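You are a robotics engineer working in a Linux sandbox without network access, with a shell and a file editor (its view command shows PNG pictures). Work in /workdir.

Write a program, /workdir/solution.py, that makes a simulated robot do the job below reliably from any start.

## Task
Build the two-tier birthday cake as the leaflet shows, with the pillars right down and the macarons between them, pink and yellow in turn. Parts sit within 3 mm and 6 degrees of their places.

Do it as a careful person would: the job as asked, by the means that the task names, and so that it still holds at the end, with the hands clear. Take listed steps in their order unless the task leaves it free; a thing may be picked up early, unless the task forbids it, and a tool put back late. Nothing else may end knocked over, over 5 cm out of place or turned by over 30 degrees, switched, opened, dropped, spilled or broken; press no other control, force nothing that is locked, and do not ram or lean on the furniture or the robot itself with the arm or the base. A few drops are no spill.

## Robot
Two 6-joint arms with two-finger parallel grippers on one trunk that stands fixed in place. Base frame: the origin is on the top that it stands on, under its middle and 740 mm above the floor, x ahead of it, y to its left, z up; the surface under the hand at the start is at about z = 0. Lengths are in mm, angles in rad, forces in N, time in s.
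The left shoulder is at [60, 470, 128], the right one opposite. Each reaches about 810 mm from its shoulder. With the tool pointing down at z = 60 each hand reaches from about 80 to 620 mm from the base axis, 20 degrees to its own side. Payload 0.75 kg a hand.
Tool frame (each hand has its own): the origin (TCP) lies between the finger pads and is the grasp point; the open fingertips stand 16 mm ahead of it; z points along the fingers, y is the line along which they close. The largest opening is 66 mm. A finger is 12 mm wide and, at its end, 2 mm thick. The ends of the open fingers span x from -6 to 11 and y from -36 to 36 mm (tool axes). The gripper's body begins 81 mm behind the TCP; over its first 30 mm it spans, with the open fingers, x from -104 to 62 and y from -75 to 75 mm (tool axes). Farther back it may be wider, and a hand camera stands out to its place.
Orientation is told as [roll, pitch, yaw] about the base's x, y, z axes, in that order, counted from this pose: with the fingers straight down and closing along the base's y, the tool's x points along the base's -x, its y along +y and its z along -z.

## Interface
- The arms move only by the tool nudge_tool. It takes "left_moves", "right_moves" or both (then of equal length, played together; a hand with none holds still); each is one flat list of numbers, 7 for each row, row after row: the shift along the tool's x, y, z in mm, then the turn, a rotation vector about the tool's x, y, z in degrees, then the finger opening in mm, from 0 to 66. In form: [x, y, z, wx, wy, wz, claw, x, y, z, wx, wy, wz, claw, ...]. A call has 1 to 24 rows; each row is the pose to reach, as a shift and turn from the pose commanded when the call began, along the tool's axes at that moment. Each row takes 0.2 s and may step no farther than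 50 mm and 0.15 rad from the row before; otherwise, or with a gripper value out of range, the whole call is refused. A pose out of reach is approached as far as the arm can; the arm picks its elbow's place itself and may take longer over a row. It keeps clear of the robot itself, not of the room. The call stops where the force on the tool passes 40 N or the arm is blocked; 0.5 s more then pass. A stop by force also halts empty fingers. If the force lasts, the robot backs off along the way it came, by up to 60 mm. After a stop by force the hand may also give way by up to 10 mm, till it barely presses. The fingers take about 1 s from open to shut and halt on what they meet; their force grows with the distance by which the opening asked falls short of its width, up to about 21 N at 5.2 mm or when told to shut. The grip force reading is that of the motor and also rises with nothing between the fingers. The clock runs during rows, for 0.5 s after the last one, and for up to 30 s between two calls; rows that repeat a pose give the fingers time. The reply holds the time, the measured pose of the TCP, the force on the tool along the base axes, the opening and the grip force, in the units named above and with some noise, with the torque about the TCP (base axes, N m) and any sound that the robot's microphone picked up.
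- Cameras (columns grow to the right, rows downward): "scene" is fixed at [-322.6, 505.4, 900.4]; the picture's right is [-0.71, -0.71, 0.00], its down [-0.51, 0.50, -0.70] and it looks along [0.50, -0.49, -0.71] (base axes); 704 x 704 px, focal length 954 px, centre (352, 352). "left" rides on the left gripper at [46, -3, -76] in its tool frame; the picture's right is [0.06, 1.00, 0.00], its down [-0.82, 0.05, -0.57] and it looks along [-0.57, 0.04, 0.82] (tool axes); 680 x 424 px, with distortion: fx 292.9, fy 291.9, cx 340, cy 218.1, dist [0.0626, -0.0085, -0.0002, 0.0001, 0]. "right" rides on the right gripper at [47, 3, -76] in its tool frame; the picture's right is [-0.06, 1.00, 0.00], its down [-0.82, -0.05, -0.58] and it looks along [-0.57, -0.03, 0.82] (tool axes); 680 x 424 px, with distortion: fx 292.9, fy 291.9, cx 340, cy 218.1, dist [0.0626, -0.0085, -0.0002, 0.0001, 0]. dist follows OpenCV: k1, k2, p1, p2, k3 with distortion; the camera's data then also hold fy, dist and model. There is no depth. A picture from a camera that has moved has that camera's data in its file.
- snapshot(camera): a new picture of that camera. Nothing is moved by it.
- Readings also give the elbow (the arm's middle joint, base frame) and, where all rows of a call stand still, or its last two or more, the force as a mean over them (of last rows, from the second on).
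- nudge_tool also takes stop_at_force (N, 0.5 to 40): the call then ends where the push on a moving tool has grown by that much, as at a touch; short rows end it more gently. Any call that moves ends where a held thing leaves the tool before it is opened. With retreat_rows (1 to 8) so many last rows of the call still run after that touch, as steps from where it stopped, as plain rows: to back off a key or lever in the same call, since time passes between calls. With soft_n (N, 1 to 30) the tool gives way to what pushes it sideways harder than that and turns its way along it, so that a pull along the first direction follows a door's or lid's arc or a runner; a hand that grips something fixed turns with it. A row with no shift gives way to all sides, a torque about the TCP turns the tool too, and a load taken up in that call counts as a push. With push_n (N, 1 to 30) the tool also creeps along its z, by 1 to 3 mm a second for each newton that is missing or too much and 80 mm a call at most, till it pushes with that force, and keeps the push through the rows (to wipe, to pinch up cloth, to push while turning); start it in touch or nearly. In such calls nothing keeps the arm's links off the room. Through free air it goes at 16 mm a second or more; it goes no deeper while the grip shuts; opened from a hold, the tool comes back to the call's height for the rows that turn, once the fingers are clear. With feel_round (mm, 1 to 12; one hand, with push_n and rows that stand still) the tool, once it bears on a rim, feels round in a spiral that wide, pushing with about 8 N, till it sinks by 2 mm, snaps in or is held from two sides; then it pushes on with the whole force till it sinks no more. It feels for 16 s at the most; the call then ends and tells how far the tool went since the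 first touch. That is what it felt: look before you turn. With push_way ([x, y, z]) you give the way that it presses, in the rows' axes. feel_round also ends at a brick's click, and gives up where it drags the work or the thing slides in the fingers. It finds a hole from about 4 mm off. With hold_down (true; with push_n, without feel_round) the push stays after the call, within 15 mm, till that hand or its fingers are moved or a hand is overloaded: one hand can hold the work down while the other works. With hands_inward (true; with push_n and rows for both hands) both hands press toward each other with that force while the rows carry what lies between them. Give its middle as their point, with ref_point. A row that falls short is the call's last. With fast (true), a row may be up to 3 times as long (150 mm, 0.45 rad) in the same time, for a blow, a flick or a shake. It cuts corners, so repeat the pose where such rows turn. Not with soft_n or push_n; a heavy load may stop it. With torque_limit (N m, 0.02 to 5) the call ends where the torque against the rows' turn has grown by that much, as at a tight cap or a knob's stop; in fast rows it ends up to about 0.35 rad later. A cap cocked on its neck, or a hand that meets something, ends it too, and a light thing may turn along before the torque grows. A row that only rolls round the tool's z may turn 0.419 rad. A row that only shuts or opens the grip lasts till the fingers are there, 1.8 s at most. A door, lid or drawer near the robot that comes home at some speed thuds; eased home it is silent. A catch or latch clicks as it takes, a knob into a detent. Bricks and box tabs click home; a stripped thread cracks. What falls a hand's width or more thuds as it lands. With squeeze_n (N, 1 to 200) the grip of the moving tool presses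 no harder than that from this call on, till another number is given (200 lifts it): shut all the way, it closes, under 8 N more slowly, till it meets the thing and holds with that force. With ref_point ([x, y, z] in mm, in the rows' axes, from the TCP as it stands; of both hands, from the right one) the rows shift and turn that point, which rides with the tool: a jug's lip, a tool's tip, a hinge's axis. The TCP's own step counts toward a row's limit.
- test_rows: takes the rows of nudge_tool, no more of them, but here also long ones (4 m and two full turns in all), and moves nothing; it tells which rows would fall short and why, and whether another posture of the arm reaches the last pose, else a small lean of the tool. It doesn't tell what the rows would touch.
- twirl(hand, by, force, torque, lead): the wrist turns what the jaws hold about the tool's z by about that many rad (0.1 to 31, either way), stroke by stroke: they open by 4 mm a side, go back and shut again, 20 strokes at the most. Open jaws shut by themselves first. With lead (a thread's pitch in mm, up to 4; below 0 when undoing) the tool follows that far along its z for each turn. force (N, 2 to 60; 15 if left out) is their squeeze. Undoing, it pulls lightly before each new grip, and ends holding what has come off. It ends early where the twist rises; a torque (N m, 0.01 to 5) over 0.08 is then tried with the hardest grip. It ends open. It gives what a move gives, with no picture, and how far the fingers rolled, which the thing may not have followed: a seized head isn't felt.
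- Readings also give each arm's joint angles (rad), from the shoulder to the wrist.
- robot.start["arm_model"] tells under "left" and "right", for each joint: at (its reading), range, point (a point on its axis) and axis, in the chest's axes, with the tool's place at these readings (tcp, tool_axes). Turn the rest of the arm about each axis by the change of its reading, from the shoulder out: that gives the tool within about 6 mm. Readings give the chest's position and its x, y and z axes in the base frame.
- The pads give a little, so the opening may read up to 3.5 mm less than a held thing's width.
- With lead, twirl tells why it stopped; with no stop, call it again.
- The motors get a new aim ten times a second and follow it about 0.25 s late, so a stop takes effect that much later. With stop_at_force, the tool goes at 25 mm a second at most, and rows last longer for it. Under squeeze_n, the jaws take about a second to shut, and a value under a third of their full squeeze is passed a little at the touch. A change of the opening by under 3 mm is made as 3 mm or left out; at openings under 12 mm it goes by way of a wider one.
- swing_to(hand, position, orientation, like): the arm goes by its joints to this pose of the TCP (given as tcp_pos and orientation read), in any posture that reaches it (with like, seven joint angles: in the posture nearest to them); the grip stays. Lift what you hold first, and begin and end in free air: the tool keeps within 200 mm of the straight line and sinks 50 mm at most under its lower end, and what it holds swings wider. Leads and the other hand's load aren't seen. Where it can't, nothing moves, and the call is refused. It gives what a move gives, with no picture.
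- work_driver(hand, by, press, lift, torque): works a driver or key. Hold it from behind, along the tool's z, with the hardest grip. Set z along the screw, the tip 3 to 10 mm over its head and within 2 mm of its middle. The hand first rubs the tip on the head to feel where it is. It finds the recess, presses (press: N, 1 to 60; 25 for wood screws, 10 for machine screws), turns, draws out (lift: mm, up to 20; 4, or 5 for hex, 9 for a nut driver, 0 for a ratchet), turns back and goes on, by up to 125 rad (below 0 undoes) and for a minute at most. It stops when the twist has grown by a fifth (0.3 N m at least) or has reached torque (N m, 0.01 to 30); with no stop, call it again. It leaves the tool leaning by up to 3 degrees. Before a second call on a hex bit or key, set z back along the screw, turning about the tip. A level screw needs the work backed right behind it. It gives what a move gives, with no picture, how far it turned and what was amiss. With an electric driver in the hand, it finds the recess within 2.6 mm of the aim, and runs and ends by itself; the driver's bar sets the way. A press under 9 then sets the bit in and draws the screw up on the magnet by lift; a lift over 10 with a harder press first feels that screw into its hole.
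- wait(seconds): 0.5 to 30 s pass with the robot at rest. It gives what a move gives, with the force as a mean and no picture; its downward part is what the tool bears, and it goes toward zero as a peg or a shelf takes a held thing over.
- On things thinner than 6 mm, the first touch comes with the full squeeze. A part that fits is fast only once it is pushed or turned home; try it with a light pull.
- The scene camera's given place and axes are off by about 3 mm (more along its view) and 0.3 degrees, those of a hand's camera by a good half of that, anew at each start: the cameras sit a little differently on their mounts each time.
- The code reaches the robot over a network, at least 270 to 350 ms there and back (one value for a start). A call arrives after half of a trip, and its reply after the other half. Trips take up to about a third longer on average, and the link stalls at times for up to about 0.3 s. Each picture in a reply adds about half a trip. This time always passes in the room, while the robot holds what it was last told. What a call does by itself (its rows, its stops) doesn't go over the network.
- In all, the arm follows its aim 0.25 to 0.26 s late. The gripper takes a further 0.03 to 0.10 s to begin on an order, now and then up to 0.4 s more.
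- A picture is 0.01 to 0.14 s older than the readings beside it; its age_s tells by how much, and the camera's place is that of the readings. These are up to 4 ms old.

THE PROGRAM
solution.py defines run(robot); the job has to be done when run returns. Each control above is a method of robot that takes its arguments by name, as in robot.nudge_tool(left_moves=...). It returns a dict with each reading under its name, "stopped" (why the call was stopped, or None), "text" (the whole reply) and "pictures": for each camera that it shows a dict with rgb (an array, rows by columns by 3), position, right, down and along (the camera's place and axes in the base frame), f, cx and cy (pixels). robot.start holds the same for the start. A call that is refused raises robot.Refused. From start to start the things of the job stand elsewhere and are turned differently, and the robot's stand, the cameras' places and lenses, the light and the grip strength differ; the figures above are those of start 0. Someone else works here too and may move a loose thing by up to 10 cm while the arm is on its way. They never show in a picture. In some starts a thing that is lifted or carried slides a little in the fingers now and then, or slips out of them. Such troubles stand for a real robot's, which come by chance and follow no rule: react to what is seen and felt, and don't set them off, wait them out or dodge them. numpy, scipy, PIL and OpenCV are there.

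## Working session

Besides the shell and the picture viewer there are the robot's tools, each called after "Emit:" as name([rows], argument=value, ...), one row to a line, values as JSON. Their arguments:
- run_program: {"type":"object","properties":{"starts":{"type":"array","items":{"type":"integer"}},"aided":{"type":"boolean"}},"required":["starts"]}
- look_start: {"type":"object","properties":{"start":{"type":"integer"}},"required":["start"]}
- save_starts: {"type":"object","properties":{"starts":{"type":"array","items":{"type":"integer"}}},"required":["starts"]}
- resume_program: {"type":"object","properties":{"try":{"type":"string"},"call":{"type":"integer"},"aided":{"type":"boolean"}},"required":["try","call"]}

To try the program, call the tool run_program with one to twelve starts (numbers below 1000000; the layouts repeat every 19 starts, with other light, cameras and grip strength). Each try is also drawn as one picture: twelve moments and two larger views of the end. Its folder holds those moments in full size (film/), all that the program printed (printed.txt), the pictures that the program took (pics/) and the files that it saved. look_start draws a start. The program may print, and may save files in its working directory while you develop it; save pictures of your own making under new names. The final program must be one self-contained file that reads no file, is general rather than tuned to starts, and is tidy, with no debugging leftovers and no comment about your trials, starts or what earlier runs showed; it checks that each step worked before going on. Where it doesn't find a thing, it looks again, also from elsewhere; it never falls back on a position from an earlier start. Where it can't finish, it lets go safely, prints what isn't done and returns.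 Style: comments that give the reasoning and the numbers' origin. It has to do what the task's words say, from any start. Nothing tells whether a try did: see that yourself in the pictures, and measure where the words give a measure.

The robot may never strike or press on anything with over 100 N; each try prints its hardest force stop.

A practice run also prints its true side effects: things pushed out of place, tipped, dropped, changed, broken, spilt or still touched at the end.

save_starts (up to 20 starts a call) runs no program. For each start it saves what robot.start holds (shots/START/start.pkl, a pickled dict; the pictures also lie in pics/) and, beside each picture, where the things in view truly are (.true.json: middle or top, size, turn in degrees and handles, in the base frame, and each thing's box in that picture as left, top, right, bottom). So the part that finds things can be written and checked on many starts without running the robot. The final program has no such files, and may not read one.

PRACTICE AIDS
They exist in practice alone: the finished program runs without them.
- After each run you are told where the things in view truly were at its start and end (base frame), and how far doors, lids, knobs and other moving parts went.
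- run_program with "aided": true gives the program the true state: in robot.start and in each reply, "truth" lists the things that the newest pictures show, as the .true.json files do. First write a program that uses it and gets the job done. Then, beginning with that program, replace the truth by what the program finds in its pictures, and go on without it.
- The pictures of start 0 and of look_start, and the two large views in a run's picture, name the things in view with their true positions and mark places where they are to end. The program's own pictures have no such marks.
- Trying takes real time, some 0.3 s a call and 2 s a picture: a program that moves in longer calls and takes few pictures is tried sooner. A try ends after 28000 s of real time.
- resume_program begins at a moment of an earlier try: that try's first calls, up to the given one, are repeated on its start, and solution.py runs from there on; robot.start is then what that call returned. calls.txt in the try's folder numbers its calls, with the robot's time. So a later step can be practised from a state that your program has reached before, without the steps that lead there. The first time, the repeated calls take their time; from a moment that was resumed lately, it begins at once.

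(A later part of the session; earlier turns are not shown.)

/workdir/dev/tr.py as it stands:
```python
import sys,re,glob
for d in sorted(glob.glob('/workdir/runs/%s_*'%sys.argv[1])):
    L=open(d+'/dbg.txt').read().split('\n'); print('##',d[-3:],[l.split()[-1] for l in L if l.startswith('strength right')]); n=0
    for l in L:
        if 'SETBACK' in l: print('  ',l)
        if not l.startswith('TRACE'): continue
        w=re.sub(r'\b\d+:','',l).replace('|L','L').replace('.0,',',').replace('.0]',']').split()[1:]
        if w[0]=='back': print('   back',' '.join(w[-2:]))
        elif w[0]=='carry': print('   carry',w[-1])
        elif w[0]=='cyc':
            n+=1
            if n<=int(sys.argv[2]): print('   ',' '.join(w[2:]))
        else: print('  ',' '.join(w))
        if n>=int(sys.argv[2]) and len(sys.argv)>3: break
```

Emit:
run_program(starts=[112,93,96,100,88,84,91,116,95,85,113,118], aided=true)

```text
start 112: the program ran to its end; ended at 573 s after 256 calls; force stops 0; side effects: none; picture: runs/073_start112/film.png
truly, at the start (base frame, mm): large blue cake middle [311.0, 50.0, 35.0], turned -105.0 degrees; white cake pillar middle [239.0, 370.0, 59.0], turned -64.0 degrees; white cake pillar middle [259.0, 329.0, 59.0], turned -64.0 degrees; white cake pillar middle [278.0, 289.0, 59.0], turned -64.0 degrees; white cake pillar middle [298.0, 249.0, 59.0], turned -64.0 degrees; pink macaron middle [314.0, -134.0, 11.0], turned -107.0 degrees; yellow macaron middle [186.0, -135.0, 11.0], turned -93.0 degrees; pink macaron middle [199.0, -305.0, 11.0], turned -104.0 degrees; yellow macaron middle [367.0, -302.0, 11.0], turned -73.0 degrees; small white cake middle [437.0, -202.0, 69.0], turned -103.0 degrees; red candle middle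 [400.0, 390.0, 45.0], turned -90.0 degrees; red candle middle [400.0, 350.0, 45.0], turned -90.0 degrees; red candle middle [400.0, 270.0, 45.0], turned -90.0 degrees; red candle middle [400.0, 230.0, 45.0], turned -90.0 degrees; gold star topper middle [315.0, 476.0, 6.0], turned 84.0 degrees; candle block middle [400.0, 310.0, 13.0], turned -90.0 degrees
truly, at the end (base frame, mm): large blue cake middle [311.0, 50.0, 35.0], turned -105.0 degrees; white cake pillar middle [239.0, 370.0, 59.0], turned -64.0 degrees; white cake pillar middle [259.0, 329.0, 59.0], turned -64.0 degrees; white cake pillar middle [278.0, 289.0, 59.0], turned -64.0 degrees; white cake pillar middle [298.0, 249.0, 59.0], turned -64.0 degrees; pink macaron middle [314.0, -134.0, 11.0], turned -107.0 degrees; yellow macaron middle [186.0, -135.0, 11.0], turned -93.0 degrees; pink macaron middle [199.0, -305.0, 11.0], turned -104.0 degrees; yellow macaron middle [367.0, -302.0, 11.0], turned -73.0 degrees; small white cake middle [441.0, -198.0, 72.0], turned -104.0 degrees; red candle middle [400.0, 270.0, 45.0], turned -90.0 degrees; gold star topper middle [315.0, 476.0, 6.0], turned 84.0 degrees; steel riser ring middle [436.0, -204.0, 25.0], turned -104.0 degrees; lid middle [690.0, -500.0, 93.0], turned -102.0 degrees; honey jar middle [690.0, -500.0, 48.0], turned -102.0 degrees; cake leaflet middle [651.0, 34.0, 133.0], turned -89.0 degrees

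start 93: the program ran to its end; ended at 555 s after 252 calls; force stops 0; side effects: none; picture: runs/073_start93/film.png
truly, at the start (base frame, mm): large blue cake middle [311.0, 50.0, 35.0], turned -105.0 degrees; white cake pillar middle [239.0, 370.0, 59.0], turned -64.0 degrees; white cake pillar middle [259.0, 329.0, 59.0], turned -64.0 degrees; white cake pillar middle [278.0, 289.0, 59.0], turned -64.0 degrees; white cake pillar middle [298.0, 248.0, 59.0], turned -64.0 degrees; pink macaron middle [314.0, -134.0, 11.0], turned -107.0 degrees; yellow macaron middle [186.0, -135.0, 11.0], turned -93.0 degrees; pink macaron middle [199.0, -305.0, 11.0], turned -104.0 degrees; yellow macaron middle [367.0, -302.0, 11.0], turned -73.0 degrees; small white cake middle [437.0, -202.0, 69.0], turned -103.0 degrees; red candle middle [400.0, 390.0, 45.0], turned -90.0 degrees; red candle middle [400.0, 350.0, 45.0], turned -90.0 degrees; red candle middle [400.0, 270.0, 45.0], turned -90.0 degrees; red candle middle [400.0, 230.0, 45.0], turned -90.0 degrees; gold star topper middle [315.0, 476.0, 6.0], turned 84.0 degrees; steel riser ring middle [437.0, -202.0, 25.0], turned -103.0 degrees
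truly, at the end (base frame, mm): large blue cake middle [311.0, 50.0, 35.0], turned -105.0 degrees; white cake pillar middle [239.0, 370.0, 59.0], turned -64.0 degrees; white cake pillar middle [259.0, 329.0, 59.0], turned -64.0 degrees; white cake pillar middle [278.0, 289.0, 59.0], turned -64.0 degrees; white cake pillar middle [298.0, 248.0, 59.0], turned -64.0 degrees; pink macaron middle [314.0, -134.0, 11.0], turned -107.0 degrees; yellow macaron middle [186.0, -135.0, 11.0], turned -93.0 degrees; pink macaron middle [199.0, -305.0, 11.0], turned -104.0 degrees; yellow macaron middle [367.0, -302.0, 11.0], turned -73.0 degrees; small white cake middle [461.0, -190.0, 70.0], turned -116.0 degrees; red candle middle [400.0, 350.0, 45.0], turned -90.0 degrees; red candle middle [400.0, 270.0, 45.0], turned -90.0 degrees; red candle middle [400.0, 230.0, 45.0], turned -90.0 degrees; gold star topper middle [315.0, 476.0, 6.0], turned 84.0 degrees; steel riser ring middle [435.0, -204.0, 25.0], turned -105.0 degrees; lid middle [690.0, -500.0, 93.0], turned -102.0 degrees

start 96: the program ran to its end; ended at 556 s after 245 calls; force stops 0; side effects: tc upper broken; picture: runs/073_start96/film.png
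truly, at the start (base frame, mm): large blue cake middle [299.0, 59.0, 35.0], turned -92.0 degrees; white cake pillar middle [221.0, 380.0, 59.0], turned -100.0 degrees; white cake pillar middle [213.0, 336.0, 59.0], turned -100.0 degrees; white cake pillar middle [205.0, 291.0, 59.0], turned -100.0 degrees; white cake pillar middle [197.0, 247.0, 59.0], turned -100.0 degrees; pink macaron middle [351.0, -106.0, 11.0], turned -82.0 degrees; yellow macaron middle [178.0, -178.0, 11.0], turned -75.0 degrees; pink macaron middle [144.0, -273.0, 11.0], turned -129.0 degrees; yellow macaron middle [207.0, -266.0, 11.0], turned -84.0 degrees; small white cake middle [356.0, -193.0, 69.0], turned -102.0 degrees; red candle middle [337.0, 411.0, 45.0], turned -69.0 degrees; red candle middle [352.0, 373.0, 45.0], turned -69.0 degrees; red candle middle [380.0, 298.0, 45.0], turned -69.0 degrees; red candle middle [394.0, 261.0, 45.0], turned -69.0 degrees; gold star topper middle [440.0, 256.0, 6.0], turned -166.0 degrees; candle block middle [366.0, 336.0, 13.0], turned -69.0 degrees
truly, at the end (base frame, mm): large blue cake middle [299.0, 59.0, 35.0], turned -92.0 degrees; white cake pillar middle [221.0, 380.0, 59.0], turned -100.0 degrees; white cake pillar middle [213.0, 336.0, 59.0], turned -100.0 degrees; white cake pillar middle [205.0, 291.0, 59.0], turned -100.0 degrees; white cake pillar middle [197.0, 247.0, 59.0], turned -100.0 degrees; pink macaron middle [346.0, -108.0, 11.0], turned -66.0 degrees; yellow macaron middle [178.0, -178.0, 11.0], turned -75.0 degrees; pink macaron middle [144.0, -273.0, 11.0], turned -129.0 degrees; yellow macaron middle [207.0, -266.0, 11.0], turned -84.0 degrees; small white cake middle [386.0, -111.0, 47.0], turned -117.0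 degrees; red candle middle [337.0, 411.0, 45.0], turned -69.0 degrees; red candle middle [352.0, 373.0, 45.0], turned -69.0 degrees; red candle middle [380.0, 298.0, 45.0], turned -69.0 degrees; red candle middle [394.0, 261.0, 45.0], turned -69.0 degrees; gold star topper middle [440.0, 256.0, 6.0], turned -166.0 degrees; pillar block middle [209.0, 314.0, 18.0], turned -100.0 degrees

start 100: the program ran to its end; ended at 223 s after 90 calls; force stops 0; side effects: tc upper broken; picture: runs/073_start100/film.png
truly, at the start (base frame, mm): large blue cake middle [223.0, 12.0, 35.0], turned -90.0 degrees; white cake pillar middle [133.0, 321.0, 59.0], turned -60.0 degrees; white cake pillar middle [156.0, 282.0, 59.0], turned -60.0 degrees; white cake pillar middle [179.0, 243.0, 59.0], turned -60.0 degrees; white cake pillar middle [202.0, 204.0, 59.0], turned -60.0 degrees; pink macaron middle [119.0, -168.0, 11.0], turned -81.0 degrees; yellow macaron middle [236.0, -153.0, 11.0], turned 92.0 degrees; pink macaron middle [61.0, -297.0, 11.0], turned -10.0 degrees; yellow macaron middle [289.0, -360.0, 11.0], turned -66.0 degrees; small white cake middle [277.0, -246.0, 69.0], turned -93.0 degrees; red candle middle [283.0, 365.0, 45.0], turned -85.0 degrees; red candle middle [286.0, 326.0, 45.0], turned -85.0 degrees; red candle middle [293.0, 246.0, 45.0], turned -85.0 degrees; red candle middle [297.0, 206.0, 45.0], turned -85.0 degrees; gold star topper middle [393.0, 118.0, 6.0], turned -39.0 degrees; cake leaflet middle [544.0, -50.0, 133.0], turned -89.0 degrees
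truly, at the end (base frame, mm): large blue cake middle [223.0, 12.0, 35.0], turned -90.0 degrees; white cake pillar middle [179.0, 243.0, 59.0], turned -60.0 degrees; white cake pillar middle [202.0, 204.0, 59.0], turned -60.0 degrees; pink macaron middle [119.0, -168.0, 11.0], turned -81.0 degrees; yellow macaron middle [236.0, -153.0, 11.0], turned 92.0 degrees; pink macaron middle [61.0, -297.0, 11.0], turned -10.0 degrees; yellow macaron middle [289.0, -360.0, 11.0], turned -66.0 degrees; small white cake middle [278.0, -243.0, 68.0], turned -95.0 degrees; red candle middle [283.0, 365.0, 45.0], turned -85.0 degrees; red candle middle [286.0, 326.0, 45.0], turned -85.0 degrees; red candle middle [293.0, 246.0, 45.0], turned -85.0 degrees; red candle middle [297.0, 206.0, 45.0], turned -85.0 degrees; gold star topper middle [393.0, 118.0, 6.0], turned -39.0 degrees; steel riser ring middle [277.0, -246.0, 25.0], turned -94.0 degrees; lid middle [590.0, -550.0, 93.0], turned -102.0 degrees; honey jar middle [590.0, -550.0, 48.0], turned -102.0 degrees

start 88: the program ran to its end; ended at 582 s after 263 calls; force stops 0; side effects: tc upper broken; picture: runs/073_start88/film.png
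truly, at the start (base frame, mm): large blue cake middle [316.0, -49.0, 35.0], turned -91.0 degrees; white cake pillar middle [148.0, 204.0, 59.0], turned -108.0 degrees; white cake pillar middle [135.0, 161.0, 59.0], turned -108.0 degrees; white cake pillar middle [121.0, 118.0, 59.0], turned -108.0 degrees; white cake pillar middle [107.0, 75.0, 59.0], turned -108.0 degrees; pink macaron middle [190.0, -224.0, 11.0], turned -85.0 degrees; yellow macaron middle [226.0, -297.0, 11.0], turned -102.0 degrees; pink macaron middle [296.0, -384.0, 11.0], turned -87.0 degrees; yellow macaron middle [120.0, -315.0, 11.0], turned -73.0 degrees; small white cake middle [390.0, -312.0, 69.0], turned -89.0 degrees; red candle middle [265.0, 276.0, 45.0], turned -90.0 degrees; red candle middle [265.0, 236.0, 45.0], turned -90.0 degrees; red candle middle [264.0, 156.0, 45.0], turned -90.0 degrees; red candle middle [264.0, 116.0, 45.0], turned -90.0 degrees; gold star topper middle [388.0, 296.0, 6.0], turned 58.0 degrees; candle block middle [265.0, 196.0, 13.0], turned -90.0 degrees
truly, at the end (base frame, mm): large blue cake middle [316.0, -49.0, 35.0], turned -91.0 degrees; white cake pillar middle [148.0, 204.0, 59.0], turned -108.0 degrees; white cake pillar middle [135.0, 161.0, 59.0], turned -108.0 degrees; white cake pillar middle [121.0, 118.0, 59.0], turned -108.0 degrees; white cake pillar middle [107.0, 75.0, 59.0], turned -108.0 degrees; pink macaron middle [190.0, -224.0, 11.0], turned -85.0 degrees; yellow macaron middle [226.0, -297.0, 11.0], turned -102.0 degrees; pink macaron middle [296.0, -384.0, 11.0], turned -87.0 degrees; yellow macaron middle [120.0, -315.0, 11.0], turned -73.0 degrees; small white cake middle [402.0, -239.0, 51.0], turned -72.0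 degrees; red candle middle [265.0, 276.0, 45.0], turned -90.0 degrees; red candle middle [265.0, 236.0, 45.0], turned -90.0 degrees; red candle middle [264.0, 156.0, 45.0], turned -90.0 degrees; red candle middle [264.0, 116.0, 45.0], turned -90.0 degrees; gold star topper middle [388.0, 296.0, 6.0], turned 58.0 degrees; steel riser ring middle [387.0, -310.0, 25.0], turned -93.0 degrees

start 84: the program ran to its end; ended at 555 s after 254 calls; force stops 0; side effects: tc upper broken; picture: runs/073_start84/film.png
truly, at the start (base frame, mm): large blue cake middle [310.0, 0.0, 35.0], turned -90.0 degrees; white cake pillar middle [169.0, 345.0, 59.0], turned -92.0 degrees; white cake pillar middle [168.0, 300.0, 59.0], turned -92.0 degrees; white cake pillar middle [166.0, 255.0, 59.0], turned -92.0 degrees; white cake pillar middle [164.0, 210.0, 59.0], turned -92.0 degrees; pink macaron middle [122.0, -129.0, 11.0], turned -169.0 degrees; yellow macaron middle [159.0, -238.0, 11.0], turned -95.0 degrees; pink macaron middle [119.0, -348.0, 11.0], turned -79.0 degrees; yellow macaron middle [210.0, -335.0, 11.0], turned -124.0 degrees; small white cake middle [329.0, -261.0, 69.0], turned -113.0 degrees; red candle middle [393.0, 324.0, 45.0], turned -117.0 degrees; red candle middle [375.0, 288.0, 45.0], turned -117.0 degrees; red candle middle [339.0, 217.0, 45.0], turned -117.0 degrees; red candle middle [321.0, 181.0, 45.0], turned -117.0 degrees; gold star topper middle [268.0, 311.0, 6.0], turned 163.0 degrees; candle block middle [357.0, 252.0, 13.0], turned -117.0 degrees
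truly, at the end (base frame, mm): large blue cake middle [310.0, 0.0, 35.0], turned -90.0 degrees; white cake pillar middle [164.0, 210.0, 59.0], turned -92.0 degrees; pink macaron middle [122.0, -129.0, 11.0], turned -169.0 degrees; yellow macaron middle [159.0, -238.0, 11.0], turned -95.0 degrees; pink macaron middle [119.0, -348.0, 11.0], turned -79.0 degrees; yellow macaron middle [210.0, -335.0, 11.0], turned -124.0 degrees; small white cake middle [328.0, -261.0, 68.0], turned -112.0 degrees; red candle middle [393.0, 324.0, 45.0], turned -117.0 degrees; red candle middle [375.0, 288.0, 45.0], turned -117.0 degrees; red candle middle [339.0, 217.0, 45.0], turned -117.0 degrees; red candle middle [321.0, 181.0, 45.0], turned -117.0 degrees; gold star topper middle [268.0, 311.0, 6.0], turned 163.0 degrees; steel riser ring middle [329.0, -264.0, 25.0], turned -114.0 degrees; lid middle [640.0, -550.0, 93.0], turned -102.0 degrees; honey jar middle [640.0, -550.0, 48.0], turned -102.0 degrees

start 91: the program ran to its end; ended at 554 s after 253 calls; force stops 0; side effects: tc upper broken; picture: runs/073_start91/film.png
truly, at the start (base frame, mm): large blue cake middle [254.0, -12.0, 35.0], turned -85.0 degrees; white cake pillar middle [174.0, 299.0, 59.0], turned -111.0 degrees; white cake pillar middle [158.0, 257.0, 59.0], turned -111.0 degrees; white cake pillar middle [142.0, 215.0, 59.0], turned -111.0 degrees; white cake pillar middle [126.0, 173.0, 59.0], turned -111.0 degrees; pink macaron middle [279.0, -179.0, 11.0], turned -73.0 degrees; yellow macaron middle [228.0, -241.0, 11.0], turned -82.0 degrees; pink macaron middle [345.0, -386.0, 11.0], turned -121.0 degrees; yellow macaron middle [168.0, -234.0, 11.0], turned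 -90.0 degrees; small white cake middle [384.0, -281.0, 69.0], turned -78.0 degrees; red candle middle [363.0, 306.0, 45.0], turned -64.0 degrees; red candle middle [380.0, 270.0, 45.0], turned -64.0 degrees; red candle middle [415.0, 198.0, 45.0], turned -64.0 degrees; red candle middle [433.0, 162.0, 45.0], turned -64.0 degrees; gold star topper middle [241.0, 415.0, 6.0], turned -135.0 degrees; steel riser ring middle [384.0, -281.0, 25.0], turned -78.0 degrees
truly, at the end (base frame, mm): large blue cake middle [254.0, -12.0, 35.0], turned -85.0 degrees; white cake pillar middle [174.0, 299.0, 59.0], turned -111.0 degrees; white cake pillar middle [158.0, 257.0, 59.0], turned -111.0 degrees; white cake pillar middle [142.0, 215.0, 59.0], turned -111.0 degrees; white cake pillar middle [126.0, 173.0, 59.0], turned -111.0 degrees; pink macaron middle [279.0, -179.0, 11.0], turned -73.0 degrees; yellow macaron middle [228.0, -241.0, 11.0], turned -82.0 degrees; pink macaron middle [345.0, -386.0, 11.0], turned -121.0 degrees; yellow macaron middle [168.0, -234.0, 11.0], turned -90.0 degrees; small white cake middle [389.0, -271.0, 70.0], turned -80.0 degrees; red candle middle [363.0, 306.0, 45.0], turned -64.0 degrees; red candle middle [380.0, 270.0, 45.0], turned -64.0 degrees; red candle middle [415.0, 198.0, 45.0], turned -64.0 degrees; red candle middle [433.0, 162.0, 45.0], turned -64.0 degrees; gold star topper middle [241.0, 415.0, 6.0], turned -135.0 degrees; steel riser ring middle [383.0, -282.0, 25.0], turned -78.0 degrees

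start 116: the program ran to its end; ended at 545 s after 251 calls; force stops 0; side effects: none; picture: runs/073_start116/film.png
truly, at the start (base frame, mm): large blue cake middle [292.0, -92.0, 35.0], turned 86.0 degrees; white cake pillar middle [302.0, 218.0, 59.0], turned -84.0 degrees; white cake pillar middle [307.0, 174.0, 59.0], turned -84.0 degrees; white cake pillar middle [312.0, 129.0, 59.0], turned -84.0 degrees; white cake pillar middle [317.0, 84.0, 59.0], turned -84.0 degrees; pink macaron middle [260.0, -258.0, 11.0], turned -117.0 degrees; yellow macaron middle [357.0, -297.0, 11.0], turned -61.0 degrees; pink macaron middle [197.0, -382.0, 11.0], turned -125.0 degrees; yellow macaron middle [281.0, -448.0, 11.0], turned -112.0 degrees; small white cake middle [380.0, -386.0, 69.0], turned -110.0 degrees; red candle middle [398.0, 249.0, 45.0], turned -86.0 degrees; red candle middle [401.0, 209.0, 45.0], turned -86.0 degrees; red candle middle [406.0, 129.0, 45.0], turned -86.0 degrees; red candle middle [409.0, 89.0, 45.0], turned -86.0 degrees; gold star topper middle [491.0, -70.0, 6.0], turned 39.0 degrees; pillar block middle [309.0, 151.0, 18.0], turned -84.0 degrees
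truly, at the end (base frame, mm): large blue cake middle [292.0, -92.0, 35.0], turned 86.0 degrees; white cake pillar middle [302.0, 218.0, 59.0], turned -84.0 degrees; white cake pillar middle [307.0, 174.0, 59.0], turned -84.0 degrees; white cake pillar middle [312.0, 129.0, 59.0], turned -84.0 degrees; white cake pillar middle [317.0, 84.0, 59.0], turned -84.0 degrees; pink macaron middle [260.0, -258.0, 11.0], turned -117.0 degrees; yellow macaron middle [357.0, -297.0, 11.0], turned -61.0 degrees; pink macaron middle [197.0, -382.0, 11.0], turned -125.0 degrees; yellow macaron middle [281.0, -448.0, 11.0], turned -112.0 degrees; small white cake middle [382.0, -376.0, 72.0], turned -112.0 degrees; red candle middle [398.0, 249.0, 45.0], turned -86.0 degrees; red candle middle [401.0, 209.0, 45.0], turned -86.0 degrees; red candle middle [406.0, 129.0, 45.0], turned -86.0 degrees; red candle middle [409.0, 89.0, 45.0], turned -86.0 degrees; gold star topper middle [491.0, -70.0, 6.0], turned 39.0 degrees; steel riser ring middle [380.0, -384.0, 25.0], turned -112.0 degrees

start 95: the program ran to its end; ended at 946 s after 382 calls; force stops 0; side effects: none; picture: runs/073_start95/film.png
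truly, at the start (base frame, mm): large blue cake middle [265.0, -46.0, 35.0], turned -90.0 degrees; white cake pillar middle [96.0, 230.0, 59.0], turned -125.0 degrees; white cake pillar middle [70.0, 193.0, 59.0], turned -125.0 degrees; white cake pillar middle [44.0, 156.0, 59.0], turned -125.0 degrees; pink macaron middle [67.0, -107.0, 11.0], turned -16.0 degrees; yellow macaron middle [204.0, -205.0, 11.0], turned -86.0 degrees; pink macaron middle [261.0, -478.0, 11.0], turned -76.0 degrees; yellow macaron middle [214.0, -386.0, 11.0], turned 76.0 degrees; small white cake middle [299.0, -274.0, 69.0], turned -106.0 degrees; red candle middle [327.0, 275.0, 45.0], turned -64.0 degrees; red candle middle [345.0, 239.0, 45.0], turned -64.0 degrees; red candle middle [380.0, 167.0, 45.0], turned -64.0 degrees; red candle middle [398.0, 131.0, 45.0], turned -64.0 degrees; gold star topper middle [211.0, 407.0, 6.0], turned 178.0 degrees; steel riser ring middle [299.0, -274.0, 25.0], turned -106.0 degrees; cake leaflet middle [552.0, -142.0, 133.0], turned -93.0 degrees
truly, at the end (base frame, mm): large blue cake middle [265.0, -46.0, 35.0], turned -90.0 degrees; white cake pillar middle [96.0, 230.0, 59.0], turned -125.0 degrees; white cake pillar middle [70.0, 193.0, 59.0], turned -125.0 degrees; white cake pillar middle [44.0, 156.0, 59.0], turned -125.0 degrees; white cake pillar middle [18.0, 119.0, 59.0], turned -125.0 degrees; pink macaron middle [67.0, -107.0, 11.0], turned -16.0 degrees; yellow macaron middle [204.0, -205.0, 11.0], turned -86.0 degrees; pink macaron middle [261.0, -478.0, 11.0], turned -76.0 degrees; yellow macaron middle [214.0, -386.0, 11.0], turned 76.0 degrees; small white cake middle [301.0, -274.0, 69.0], turned -109.0 degrees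; red candle middle [327.0, 275.0, 45.0], turned -64.0 degrees; red candle middle [345.0, 239.0, 45.0], turned -64.0 degrees; red candle middle [380.0, 167.0, 45.0], turned -64.0 degrees; red candle middle [398.0, 131.0, 45.0], turned -64.0 degrees; gold star topper middle [211.0, 407.0, 6.0], turned 178.0 degrees; steel riser ring middle [299.0, -278.0, 25.0], turned -108.0 degrees

start 85: the program ran to its end; ended at 658 s after 288 calls; force stops 0; side effects: tc upper broken; picture: runs/073_start85/film.png
truly, at the start (base frame, mm): large blue cake middle [350.0, 57.0, 35.0], turned -88.0 degrees; white cake pillar middle [203.0, 370.0, 59.0], turned -80.0 degrees; white cake pillar middle [211.0, 326.0, 59.0], turned -80.0 degrees; white cake pillar middle [219.0, 282.0, 59.0], turned -80.0 degrees; white cake pillar middle [227.0, 238.0, 59.0], turned -80.0 degrees; pink macaron middle [169.0, -30.0, 11.0], turned 86.0 degrees; yellow macaron middle [221.0, -125.0, 11.0], turned -88.0 degrees; pink macaron middle [208.0, -304.0, 11.0], turned -112.0 degrees; yellow macaron middle [346.0, -294.0, 11.0], turned -81.0 degrees; small white cake middle [387.0, -197.0, 69.0], turned -127.0 degrees; red candle middle [358.0, 431.0, 45.0], turned -92.0 degrees; red candle middle [357.0, 391.0, 45.0], turned -92.0 degrees; red candle middle [355.0, 311.0, 45.0], turned -92.0 degrees; red candle middle [353.0, 271.0, 45.0], turned -92.0 degrees; gold star topper middle [475.0, 270.0, 6.0], turned 174.0 degrees; candle block middle [356.0, 351.0, 13.0], turned -92.0 degrees
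truly, at the end (base frame, mm): large blue cake middle [350.0, 57.0, 35.0], turned -88.0 degrees; pink macaron middle [169.0, -30.0, 11.0], turned 86.0 degrees; yellow macaron middle [221.0, -125.0, 11.0], turned -88.0 degrees; pink macaron middle [208.0, -304.0, 11.0], turned -112.0 degrees; yellow macaron middle [346.0, -294.0, 11.0], turned -81.0 degrees; small white cake middle [427.0, -135.0, 46.0], turned -114.0 degrees; red candle middle [358.0, 431.0, 45.0], turned -92.0 degrees; red candle middle [357.0, 391.0, 45.0], turned -92.0 degrees; red candle middle [355.0, 311.0, 45.0], turned -92.0 degrees; red candle middle [353.0, 271.0, 45.0], turned -92.0 degrees; gold star topper middle [475.0, 270.0, 6.0], turned 174.0 degrees; steel riser ring middle [399.0, -223.0, 25.0], turned -106.0 degrees; lid middle [690.0, -500.0, 93.0], turned -102.0 degrees; honey jar middle [690.0, -500.0, 48.0], turned -102.0 degrees; cake leaflet middle [629.0, 152.0, 133.0], turned -89.0 degrees; pillar block middle [215.0, 304.0, 18.0], turned -80.0 degrees

start 113: the program ran to its end; ended at 819 s after 336 calls; force stops 0; side effects: none; picture: runs/073_start113/film.png
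truly, at the start (base frame, mm): large blue cake middle [189.0, -10.0, 35.0], turned -85.0 degrees; white cake pillar middle [229.0, 348.0, 59.0], turned -95.0 degrees; white cake pillar middle [225.0, 304.0, 59.0], turned -95.0 degrees; white cake pillar middle [221.0, 259.0, 59.0], turned -95.0 degrees; white cake pillar middle [217.0, 214.0, 59.0], turned -95.0 degrees; pink macaron middle [140.0, -175.0, 11.0], turned -99.0 degrees; yellow macaron middle [59.0, -191.0, 11.0], turned -79.0 degrees; pink macaron middle [238.0, -381.0, 11.0], turned -60.0 degrees; yellow macaron middle [134.0, -245.0, 11.0], turned -97.0 degrees; small white cake middle [257.0, -250.0, 69.0], turned -93.0 degrees; red candle middle [310.0, 356.0, 45.0], turned -90.0 degrees; red candle middle [310.0, 316.0, 45.0], turned -90.0 degrees; red candle middle [310.0, 236.0, 45.0], turned -90.0 degrees; red candle middle [310.0, 196.0, 45.0], turned -90.0 degrees; gold star topper middle [94.0, 310.0, 6.0], turned -118.0 degrees; cake leaflet middle [494.0, 95.0, 133.0], turned -93.0 degrees
truly, at the end (base frame, mm): large blue cake middle [189.0, -10.0, 35.0], turned -85.0 degrees; white cake pillar middle [229.0, 348.0, 59.0], turned -95.0 degrees; white cake pillar middle [225.0, 304.0, 59.0], turned -95.0 degrees; white cake pillar middle [221.0, 259.0, 59.0], turned -95.0 degrees; white cake pillar middle [217.0, 214.0, 59.0], turned -95.0 degrees; pink macaron middle [140.0, -175.0, 11.0], turned -99.0 degrees; yellow macaron middle [59.0, -191.0, 11.0], turned -79.0 degrees; pink macaron middle [238.0, -381.0, 11.0], turned -60.0 degrees; yellow macaron middle [134.0, -245.0, 11.0], turned -97.0 degrees; small white cake middle [262.0, -246.0, 69.0], turned -103.0 degrees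; red candle middle [310.0, 356.0, 45.0], turned -90.0 degrees; red candle middle [310.0, 316.0, 45.0], turned -90.0 degrees; red candle middle [310.0, 236.0, 45.0], turned -90.0 degrees; red candle middle [310.0, 196.0, 45.0], turned -90.0 degrees; gold star topper middle [94.0, 310.0, 6.0], turned -118.0 degrees; steel riser ring middle [261.0, -252.0, 25.0], turned -94.0 degrees

start 118: the program ran to its end; ended at 469 s after 205 calls; force stops 0; side effects: tc upper broken; picture: runs/073_start118/film.png
truly, at the start (base frame, mm): large blue cake middle [368.0, 6.0, 35.0], turned -96.0 degrees; white cake pillar middle [318.0, 321.0, 59.0], turned -85.0 degrees; white cake pillar middle [321.0, 276.0, 59.0], turned -85.0 degrees; white cake pillar middle [325.0, 232.0, 59.0], turned -85.0 degrees; white cake pillar middle [329.0, 187.0, 59.0], turned -85.0 degrees; pink macaron middle [137.0, -96.0, 11.0], turned -107.0 degrees; yellow macaron middle [203.0, -185.0, 11.0], turned -83.0 degrees; pink macaron middle [381.0, -388.0, 11.0], turned 115.0 degrees; yellow macaron middle [270.0, -257.0, 11.0], turned -82.0 degrees; small white cake middle [370.0, -271.0, 69.0], turned -71.0 degrees; red candle middle [422.0, 332.0, 45.0], turned -82.0 degrees; red candle middle [428.0, 293.0, 45.0], turned -82.0 degrees; red candle middle [439.0, 214.0, 45.0], turned -82.0 degrees; red candle middle [445.0, 174.0, 45.0], turned -82.0 degrees; gold star topper middle [304.0, 435.0, 6.0], turned -116.0 degrees; pillar block middle [323.0, 254.0, 18.0], turned -85.0 degrees
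truly, at the end (base frame, mm): large blue cake middle [368.0, 6.0, 35.0], turned -96.0 degrees; white cake pillar middle [318.0, 321.0, 59.0], turned -85.0 degrees; white cake pillar middle [321.0, 276.0, 59.0], turned -85.0 degrees; white cake pillar middle [325.0, 232.0, 59.0], turned -85.0 degrees; white cake pillar middle [329.0, 187.0, 59.0], turned -85.0 degrees; pink macaron middle [137.0, -96.0, 11.0], turned -107.0 degrees; pink macaron middle [381.0, -388.0, 11.0], turned 115.0 degrees; small white cake middle [370.0, -262.0, 70.0], turned -70.0 degrees; red candle middle [422.0, 332.0, 45.0], turned -82.0 degrees; red candle middle [428.0, 293.0, 45.0], turned -82.0 degrees; red candle middle [439.0, 214.0, 45.0], turned -82.0 degrees; red candle middle [445.0, 174.0, 45.0], turned -82.0 degrees; gold star topper middle [304.0, 435.0, 6.0], turned -116.0 degrees; steel riser ring middle [370.0, -272.0, 25.0], turned -71.0 degrees; lid middle [690.0, -550.0, 93.0], turned -102.0 degrees; honey jar middle [690.0, -550.0, 48.0], turned -102.0 degrees
```

```bash
cd /workdir; python3 dev/tr.py 073 3 | cut -c1-220
```

```text
## 100 ['24.3']
   pick L200.0 18.0/0.1 18.0/0.2 18.1/1.2 L4.9 12.8/5.0 12.4/3.6 13.3/6.4 12.6/4.5 7.5/11.7 5.5/4.6 6.0/5.2 7.6/7.4 7.6/7.1 7.6/7.0 L5.6 7.6/7.0
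   back 18.0/0.1 17.8/0.1
## 112 ['26.0']
   pick L200.0 18.0/0.1 18.0/0.0 18.3/0.8 L4.9 12.3/6.0 11.9/3.8 12.8/6.6 12.1/4.7 11.0/3.1 10.1/1.7 10.3/3.8 11.2/7.4 11.2/7.3 11.2/7.2 L5.6 11.2/7.1
   back 18.7/0.4 18.5/0.1
   pick L200.0 18.5/0.0 18.5/0.4 18.7/0.2 L4.9 13.0/3.5 11.2/3.0 12.3/6.7 12.1/5.2 11.0/2.8 10.1/2.5 10.3/3.8 11.0/6.4 11.2/7.5 11.2/7.2 L5.6 11.2/6.5
   back 18.7/0.3 18.5/0.0
   pick L200.0 18.5/0.0 18.5/0.0 18.7/0.6 L4.9 12.5/3.5 12.5/2.8 13.6/6.4 12.5/3.2 11.0/2.5 10.1/3.1 10.3/4.3 11.2/6.4 11.4/7.2 11.4/7.0 L5.6 11.4/7.1
   back 18.7/0.2 18.5/0.2
   pick L200.0 18.5/0.2 18.5/0.1 18.7/0.4 L4.9 12.3/3.3 12.3/3.1 13.4/6.6 12.3/3.4 11.0/1.9 9.9/1.7 10.3/3.4 11.4/7.4 11.4/7.2 11.4/7.6 L5.6 11.4/7.4
   back 17.6/0.7 17.6/0.1
   pick L200.0 17.6/0.3 17.6/0.5 17.8/1.0 L4.9 13.2/3.4 12.5/4.2 13.2/6.9 12.3/3.7 11.0/2.6 10.6/2.6 10.8/3.6 11.2/6.2 11.7/7.2 11.9/7.0 L5.6 11.9/7.8
   back 17.8/0.6 17.8/1.0
   pick L200.0 17.8/0.2 17.8/0.1 18.0/1.0 L4.9 13.2/3.4 12.3/3.6 13.2/6.3 12.3/3.4 11.0/2.5 10.8/3.4 11.0/3.6 11.7/5.5 12.1/6.9 12.1/7.0 L5.6 12.1/7.1
   back 17.8/0.3 17.8/0.1
## 113 ['15.7']
   pick L200.0 17.7/0.0 17.7/0.2 17.7/0.6 L4.9 13.3/3.8 12.8/3.6 14.2/6.1 12.8/3.1 10.7/4.7 11.6/6.2 13.6/6.0 13.6/6.5 L5.6 13.6/6.3
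   back 18.3/0.9 18.0/0.0
   trouble L200.0 18.0/0.1 18.0/0.1 18.3/0.6 L4.9 13.9/3.0 12.8/3.1 14.8/4.9 13.0/3.4 11.3/3.9 12.2/6.0 14.8/4.4 18.0/6.0 L5.3 18.0/5.3
   !!! SETBACK 1 the top tier is not held well
   trouble L5.3 18.0/5.9 18.0/6.1 18.0/5.7 15.4/3.8 13.0/3.2 11.6/3.7 18.6/0.2 18.8/0.2 L200.0 17.7/0.0 17.7/0.2 18.0/0.4 L4.9 13.6/3.9 13.0/3.6 14.8/5.2 12.8/3.7 11.3/3.9 12.2/5.5 14.8/5.6 15.7/5.1 15.7/5.3
   !!! SETBACK 2 the top tier is not held well
   trouble L4.9 15.7/4.6 15.7/4.8 15.7/5.0 14.8/4.7 13.0/3.6 11.6/3.7 17.7/0.0 17.7/0.4 L200.0 17.7/0.1 17.7/0.1 18.0/0.5 L4.9 13.6/4.3 13.0/3.3 14.8/5.3 12.8/3.6 11.3/3.8 12.2/5.4 14.5/6.7 16.2/6.9 L5.6 16.2/6.0
   !!! SETBACK 3 the top tier is not held well
   trouble L5.6 16.2/6.4 16.2/5.7 16.2/6.1 15.1/4.2 12.8/4.6 11.3/4.1 18.3/0.4 18.3/0.0 L200.0 18.0/0.0 18.0/0.0 18.3/0.6 L4.9 13.9/3.1 12.8/2.8 14.8/4.8 13.0/2.9 11.0/3.8 11.9/6.4 14.8/5.4 18.0/6.4 L5.6 18.3/5.4
   !!! SETBACK 4 the top tier is not held well
   pick L5.6 18.3/6.3 18.3/6.4 18.3/6.2 15.4/4.0 12.8/4.4 11.3/4.0 18.3/0.1 18.8/1.2 L200.0 17.7/0.1 17.7/0.0 18.0/0.5 L4.9 13.3/4.0 12.8/3.2 14.5/6.3 13.0/3.4 11.0/4.2 11.9/6.3 13.9/5.7 14.2/6.6 L5.6 14.2/6.5
   back 18.3/0.8 18.0/0.0
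## 116 ['21.9']
   pick L200.0 17.8/0.1 17.8/0.4 18.2/0.6 L4.9 12.9/4.7 12.6/3.6 13.3/6.9 12.6/3.4 10.8/4.3 9.4/4.8 9.8/5.5 10.5/6.7 10.5/6.8 10.8/6.7 L5.6 10.8/6.4
   back 18.5/0.6 18.2/0.1
   pick L200.0 18.2/0.0 18.2/0.1 18.5/0.1 L4.9 12.9/4.9 12.6/4.0 13.6/6.9 12.6/3.7 10.8/4.0 9.4/4.2 10.1/6.3 10.5/6.7 10.5/7.0 10.5/7.3 L5.6 10.5/7.2
   back 18.2/0.4 18.2/0.0
   pick L200.0 18.2/0.0 18.2/0.5 18.2/0.9 L4.9 12.9/3.1 12.9/3.4 14.0/7.2 12.9/3.1 11.5/3.2 10.1/2.3 10.5/3.8 11.5/6.9 11.5/8.0 11.5/7.3 L5.6 11.5/7.2
   back 17.8/0.7 17.8/0.0
   pick L200.0 17.8/0.0 17.8/0.5 17.8/1.0 L4.9 12.9/4.1 12.9/3.2 14.0/6.5 12.9/3.6 11.2/2.7 10.1/2.2 10.1/6.6 10.5/7.6 10.5/7.3 10.5/7.5 L5.6 10.5/7.3
   back 18.2/0.1 18.2/0.3
   pick L200.0 18.2/0.0 18.2/0.3 18.5/0.5 L4.9 13.6/4.1 12.9/4.2 13.6/7.2 12.6/3.9 11.2/3.0 10.1/3.8 10.5/4.9 11.9/6.7 12.2/7.7 12.2/7.5 L5.6 12.2/7.5
   back 18.5/0.0 18.9/1.0
   trouble
   !!! SETBACK 5 the top tier is not where it was
## 118 ['25.7']
   pick L200.0 17.9/0.1 17.9/0.4 18.2/0.2 L4.9 12.6/5.4 12.3/4.3 13.1/7.0 12.5/4.2 9.4/4.4 10.9/4.0 11.5/6.8 11.5/7.0 L5.6 11.5/6.9
   back 17.8/0.8 17.6/0.0
   pick L200.0 17.6/0.1 17.6/0.1 17.8/0.8 L4.9 11.2/4.5 11.2/4.5 13.0/6.2 11.5/2.6 10.1/2.7 10.9/5.2 11.5/7.3 11.5/7.1 L5.6 11.5/7.5
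   back 17.8/0.3 17.8/0.1
   trouble L200.0 17.8/0.3 17.8/0.1 17.8/0.4 L4.9 11.0/2.8 11.2/3.9 13.3/6.5 11.8/2.8 10.2/2.0 11.0/5.3 13.1/6.8 17.0/6.6 L5.6 16.8/5.8
   !!! SETBACK 2 the top tier is not held well
   pick L5.6 16.8/6.5 16.8/6.8 16.6/5.8 13.8/4.1 11.5/3.8 10.2/3.8 18.2/0.9 18.2/1.2 L200.0 17.9/0.0 17.9/0.0 18.1/0.1 L4.9 12.5/3.9 8.8/14.9 8.0/12.2 8.0/12.7 7.4/10.2 7.7/11.6 7.7/11.5 7.7/11.7 L5.6 7.7/11.9
   back 18.6/0.3 18.4/0.1
## t84 ['22.6']
   pick L200.0 17.7/0.1 17.7/0.1 17.7/0.9 L4.9 12.8/3.2 12.8/2.9 14.2/7.1 12.8/3.2 11.3/2.6 10.4/2.7 10.4/3.8 11.3/7.2 11.3/7.2 11.3/7.4 L5.6 11.3/7.6
   back 18.6/0.4 18.6/0.0
   pick L200.0 18.6/0.0 18.6/0.1 18.6/0.5 L4.9 13.3/4.5 12.8/3.2 13.9/6.5 12.8/3.1 11.0/3.8 11.0/3.1 10.7/3.8 11.9/7.0 11.9/7.2 11.9/7.6 L5.6 11.9/7.9
   back 18.0/0.0 18.0/0.5
   pick L200.0 18.0/0.1 18.0/0.0 18.0/1.1 L4.9 13.0/2.3 13.0/2.9 14.5/7.1 12.8/3.1 11.3/2.7 10.7/2.4 10.7/3.4 11.6/7.5 11.6/6.9 11.6/7.6 L5.6 11.6/7.6
   back 17.7/0.4 17.7/0.8
   pick L200.0 17.7/0.0 17.7/0.2 18.0/0.4 L4.9 13.3/3.2 13.3/3.4 14.5/6.9 13.0/2.6 11.6/2.3 10.7/2.3 10.7/4.1 11.6/7.7 11.6/7.6 11.6/6.8 L5.6 11.6/7.5
   back 17.7/0.2 17.7/0.5
   pick L200.0 17.7/0.0 17.7/0.0 18.0/0.4 L4.9 13.0/5.0 12.8/3.8 13.6/6.4 12.8/4.4 7.8/11.4 6.7/4.1 7.2/6.7 8.7/7.0 8.7/7.6 8.7/7.0 L5.6 8.7/7.1
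   back 18.0/0.2 17.7/0.5
   pick L200.0 17.7/0.0 17.7/0.0 18.0/0.7 L4.9 6.4/17.4 7.5/4.5 8.7/7.1 8.1/6.3 7.0/2.8 6.1/2.6 6.4/4.0 8.1/5.6 8.7/6.9 8.7/7.1 L5.6 8.7/7.8
   back 18.6/0.2 18.6/0.1
## t85 ['20.3']
   trouble L200.0 17.9/0.0 17.9/0.0 18.3/0.4 L4.9 13.3/4.5 12.9/3.9 14.0/7.1 12.9/2.8 10.5/3.6 11.3/6.1 14.4/6.8 18.3/7.1 L5.6 18.3/7.0
   !!! SETBACK 0 the top tier is not held well
   pick L5.6 18.3/7.0 18.3/7.0 18.3/6.9 14.4/4.7 12.9/4.2 10.9/3.8 17.9/0.1 18.3/0.8 L200.0 18.3/0.0 18.3/0.0 18.3/0.7 L4.9 12.9/3.4 11.3/4.7 13.7/7.3 12.5/3.8 11.3/3.3 11.7/4.3 12.9/6.9 13.3/7.2 L5.6 13.3/7.2
   back 18.3/0.1 17.9/0.1
   pick L200.0 17.9/0.0 17.9/0.0 18.3/0.7 L4.9 12.5/3.7 12.1/3.0 14.0/7.0 12.1/4.6 10.9/3.4 11.7/6.2 13.3/7.2 13.3/6.8 L5.6 13.3/7.0
   back 18.3/0.1 17.9/0.0
   trouble L200.0 18.3/0.1 17.9/0.2 18.3/0.5 L4.9 13.3/3.2 13.3/3.2 14.4/6.6 13.3/3.2 12.1/3.3 12.9/5.0 14.4/6.0 15.2/5.8 L5.1 15.2/6.2
   !!! SETBACK 3 the top tier is not held well
   pick L5.1 15.6/6.7 15.2/5.8 14.4/4.2 12.9/4.4 12.1/5.8 11.7/5.1 17.9/0.1 17.9/0.8 L200.0 18.3/0.0 17.9/0.3 18.3/0.9 L4.9 12.9/3.5 12.1/3.6 12.9/6.5 12.1/4.1 11.7/2.8 11.7/3.4 12.5/5.3 12.9/6.3 L5.6 12.9/6.6
   back 17.9/0.6 17.6/0.1
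   pick L200.0 17.6/0.4 17.6/0.0 17.9/0.3 L4.9 12.9/5.0 12.5/3.2 13.3/5.2 12.5/3.0 10.5/5.7 10.5/6.5 11.7/6.1 12.1/7.5 L5.6 12.1/6.4
   back 17.9/0.5 17.9/0.0
## t88 ['23.7']
   pick L200.0 17.7/0.0 17.5/0.0 17.7/0.5 L4.9 12.7/4.8 12.3/4.6 13.1/7.0 12.3/3.7 10.3/4.4 9.7/3.2 10.1/5.3 10.8/7.3 10.8/7.7 10.8/7.5 L5.6 10.8/7.6
   back 18.2/0.5 18.1/0.0
   pick L200.0 18.1/0.0 18.1/0.2 18.2/0.3 L4.9 13.3/2.8 12.3/3.9 13.5/6.8 12.3/3.5 11.0/2.7 10.1/2.6 10.3/3.6 11.4/7.0 11.6/7.8 11.6/7.8 L5.6 11.6/8.0
   back 18.4/0.5 18.2/0.0
   pick L200.0 18.2/0.1 18.4/0.1 18.4/0.8 L4.9 12.9/4.4 12.5/2.9 13.9/6.8 12.5/2.9 7.2/5.5 6.7/3.1 7.2/5.5 8.9/5.9 9.1/7.3 9.1/6.9 L5.6 9.1/7.3
   back 18.4/0.4 18.4/0.1
   pick L200.0 18.4/0.2 18.2/0.1 18.4/0.2 L4.9 6.8/15.9 6.5/14.8 6.5/14.4 6.5/13.6 6.1/12.7 6.3/4.5 6.7/5.5 8.0/5.5 10.8/5.4 13.9/7.5 L5.6 13.9/7.6
   back 18.4/0.3 18.2/0.1
   trouble
   !!! SETBACK 4 the top tier is not where it was
   trouble L200.0 18.1/0.0 18.1/0.0 18.1/0.1 L4.9 0.0/5.3 18.1/0.1 18.1/0.0
   !!! SETBACK 5 the fingers did not get the top tier
## t91 ['25.6']
   pick L200.0 17.7/0.0 17.7/0.0 17.7/0.4 L4.9 12.8/4.9 12.5/4.0 13.0/6.8 12.5/4.4 10.4/4.1 9.9/2.9 10.1/3.8 11.0/6.8 11.0/7.7 11.0/7.4 L5.6 11.0/7.4
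   back 18.6/0.6 18.3/0.1
   pick L200.0 18.3/0.0 18.3/0.2 18.6/0.9 L4.9 12.5/5.4 12.2/3.8 12.8/5.9 12.2/3.9 9.9/4.4 9.3/2.2 9.6/4.2 10.4/7.2 10.7/7.2 10.7/7.3 L5.6 10.7/7.1
   back 18.0/0.1 17.7/0.0
   pick L200.0 17.7/0.1 17.7/0.1 18.0/0.9 L4.9 12.2/3.4 11.9/3.2 13.0/6.5 11.9/2.9 10.4/2.5 9.6/2.4 9.9/2.9 11.0/7.0 11.0/7.2 11.0/7.3 L5.6 11.0/6.9
   back 18.0/0.4 17.7/0.0
   pick L200.0 17.7/0.0 17.7/0.0 18.0/0.7 L4.9 12.5/4.5 12.2/3.1 13.3/6.9 8.7/15.9 7.0/11.0 5.8/4.8 6.4/6.8 8.7/5.4 9.0/6.5 9.0/5.7 L5.0 9.0/6.3
   back 18.0/0.6 18.0/0.0
   pick L200.0 18.0/0.1 18.0/0.0 18.0/0.2 L4.9 6.7/14.9 6.4/14.5 6.4/14.8 6.4/14.0 6.1/13.8 6.4/4.7 6.7/5.4 8.1/5.6 8.7/6.9 8.7/7.1 L5.6 8.7/7.6
   back 18.3/0.1 18.3/0.1
   trouble
   !!! SETBACK 5 the top tier is not where it was
## t93 ['26.0']
   pick L200.0 17.9/0.1 17.9/0.0 18.2/0.4 L4.9 12.0/3.5 12.0/3.8 12.9/6.4 12.3/3.6 11.5/2.9 10.4/4.0 10.4/4.2 11.5/6.8 11.5/6.9 11.5/7.1 L5.6 11.5/7.4
   back 17.9/0.6 17.6/0.4
   pick L200.0 17.6/0.1 17.9/0.4 17.9/0.2 L4.9 13.4/4.0 12.9/3.0 14.0/5.9 12.9/3.3 11.5/2.5 11.2/2.8 10.9/3.2 11.8/6.0 12.3/7.3 12.3/7.7 L5.6 12.3/6.7
   back 18.2/0.7 18.2/1.1
   pick L200.0 18.2/0.1 18.2/0.2 18.5/0.3 L4.9 13.2/4.4 12.6/3.2 13.7/6.4 12.9/3.7 10.9/4.9 10.6/3.1 10.9/4.7 12.3/4.7 13.2/7.0 13.2/7.3 L5.6 13.2/6.9
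   back 18.5/0.1 18.2/0.9
   trouble
   !!! SETBACK 3 the top tier is not where it was
   pick L200.0 17.6/0.1 17.4/0.1 17.6/0.7 L4.9 13.4/3.4 13.4/2.8 14.6/6.5 12.9/2.3 12.0/2.5 11.5/2.2 11.8/3.1 12.6/6.0 14.3/7.0 14.3/7.0 L5.6 14.3/6.5
   back 17.9/0.0 17.9/0.0
   pick L200.0 17.9/0.0 17.9/0.1 17.9/0.0 L4.9 13.7/5.1 13.4/3.9 15.4/6.0 14.0/2.8 12.0/2.3 11.8/2.1 11.8/2.8 12.6/5.8 14.0/5.6 14.0/5.6 14.0/5.5
   back 18.2/0.3 18.2/0.1
## t95 ['19.7']
   trouble L200.0 17.5/0.1 17.5/0.3 17.8/0.6 L4.9 13.2/4.3 12.7/2.9 13.9/6.8 12.7/4.2 10.8/3.6 12.0/5.5 13.9/7.2 17.8/5.9 L5.2 17.8/5.2
   !!! SETBACK 0 the top tier is not held well
   trouble L5.2 17.8/6.3 18.0/6.2 18.0/5.9 15.4/3.4 12.7/4.4 11.5/3.2 18.5/0.2 18.5/0.1 L200.0 17.5/0.0 17.5/0.3 17.8/0.8 L4.9 13.2/3.7 12.7/3.3 14.6/6.6 12.7/4.0 11.3/4.3 12.0/5.3 14.6/6.4 15.8/5.5 15.8/5.6
   !!! SETBACK 1 the top tier is not held well
   trouble L4.9 15.8/5.7 15.8/6.2 15.8/5.5 15.4/4.4 13.2/2.9 11.5/2.7 17.5/0.3 17.5/0.2 L200.0 18.5/0.1 18.5/0.3 18.7/0.4 L4.9 13.4/3.4 12.5/3.4 14.4/6.7 13.0/2.8 11.3/3.6 12.2/5.5 14.6/5.4 18.0/5.9 L5.2 18.0/5.9
   !!! SETBACK 2 the top tier is not held well
   trouble L5.2 18.0/5.9 18.0/6.4 18.2/6.0 15.4/3.0 13.2/3.1 11.5/3.6 17.5/0.0 17.5/0.0 L200.0 17.5/0.0 17.5/0.1 17.8/0.9 L4.9 13.7/4.4 12.7/3.6 13.9/6.6 12.7/3.3 11.0/4.0 12.0/7.2 13.9/7.1 18.0/6.2 L5.5 18.0/5.9
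   !!! SETBACK 3 the top tier is not held well
   trouble L5.5 18.0/6.2 18.0/6.3 18.2/7.0 15.4/3.6 12.7/4.3 11.5/3.9 18.5/0.0 18.7/0.1 L200.0 17.5/0.0 17.8/0.1 17.8/0.4 L4.9 13.4/3.4 12.5/3.6 14.4/6.2 12.7/4.7 11.3/3.6 12.0/5.4 14.4/7.3 17.8/5.9 L5.2 17.8/6.7
   !!! SETBACK 4 the top tier is not held well
   trouble L5.2 17.8/6.3 17.8/5.9 18.0/6.6 15.1/4.1 13.0/4.1 11.5/4.2 18.5/0.1 18.7/0.6 L200.0 17.8/0.0 17.5/0.0 18.0/0.8 L4.9 13.0/3.7 12.5/2.8 14.4/5.9 12.5/3.0 10.8/3.3 11.8/5.9 13.9/6.3 18.0/6.6 L5.6 18.0/6.4
   !!! SETBACK 5 the top tier is not held well
## t96 ['25.0']
   pick L200.0 17.6/0.2 17.6/0.1 17.6/0.5 L4.9 12.9/3.7 11.5/4.6 13.4/6.3 12.3/3.5 11.5/2.0 10.4/2.2 10.4/3.4 11.5/7.7 12.6/7.2 12.6/7.2 L5.6 12.6/6.8
   back 17.9/0.3 17.6/0.1
   pick L200.0 17.6/0.1 17.6/0.0 17.9/0.8 L4.9 12.6/3.9 12.6/3.6 13.7/6.8 12.6/3.3 11.2/2.5 10.4/2.8 10.4/3.5 11.5/7.2 12.9/6.8 12.9/6.6 L5.6 12.9/6.6
   back 17.9/0.7 17.6/0.0
   pick L200.0 17.6/0.0 17.6/0.3 17.9/0.6 L4.9 12.6/4.5 12.3/3.7 13.4/7.0 12.3/3.4 8.1/12.9 6.2/5.2 6.2/5.5 9.2/6.6 9.2/6.6 9.2/6.4 L5.6 9.2/7.0
   back 18.8/0.6 18.5/0.0
   trouble L200.0 17.4/0.1 17.4/0.1 17.4/0.1 L4.9 0.0/13.0 17.9/0.1 17.9/0.0
   !!! SETBACK 3 the fingers did not get the top tier
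   trouble L4.9 17.9/0.0 17.9/0.0 17.9/0.2
   !!! SETBACK 4 a cake is not to be seen
   trouble
   !!! SETBACK 5 a cake is not to be seen
```

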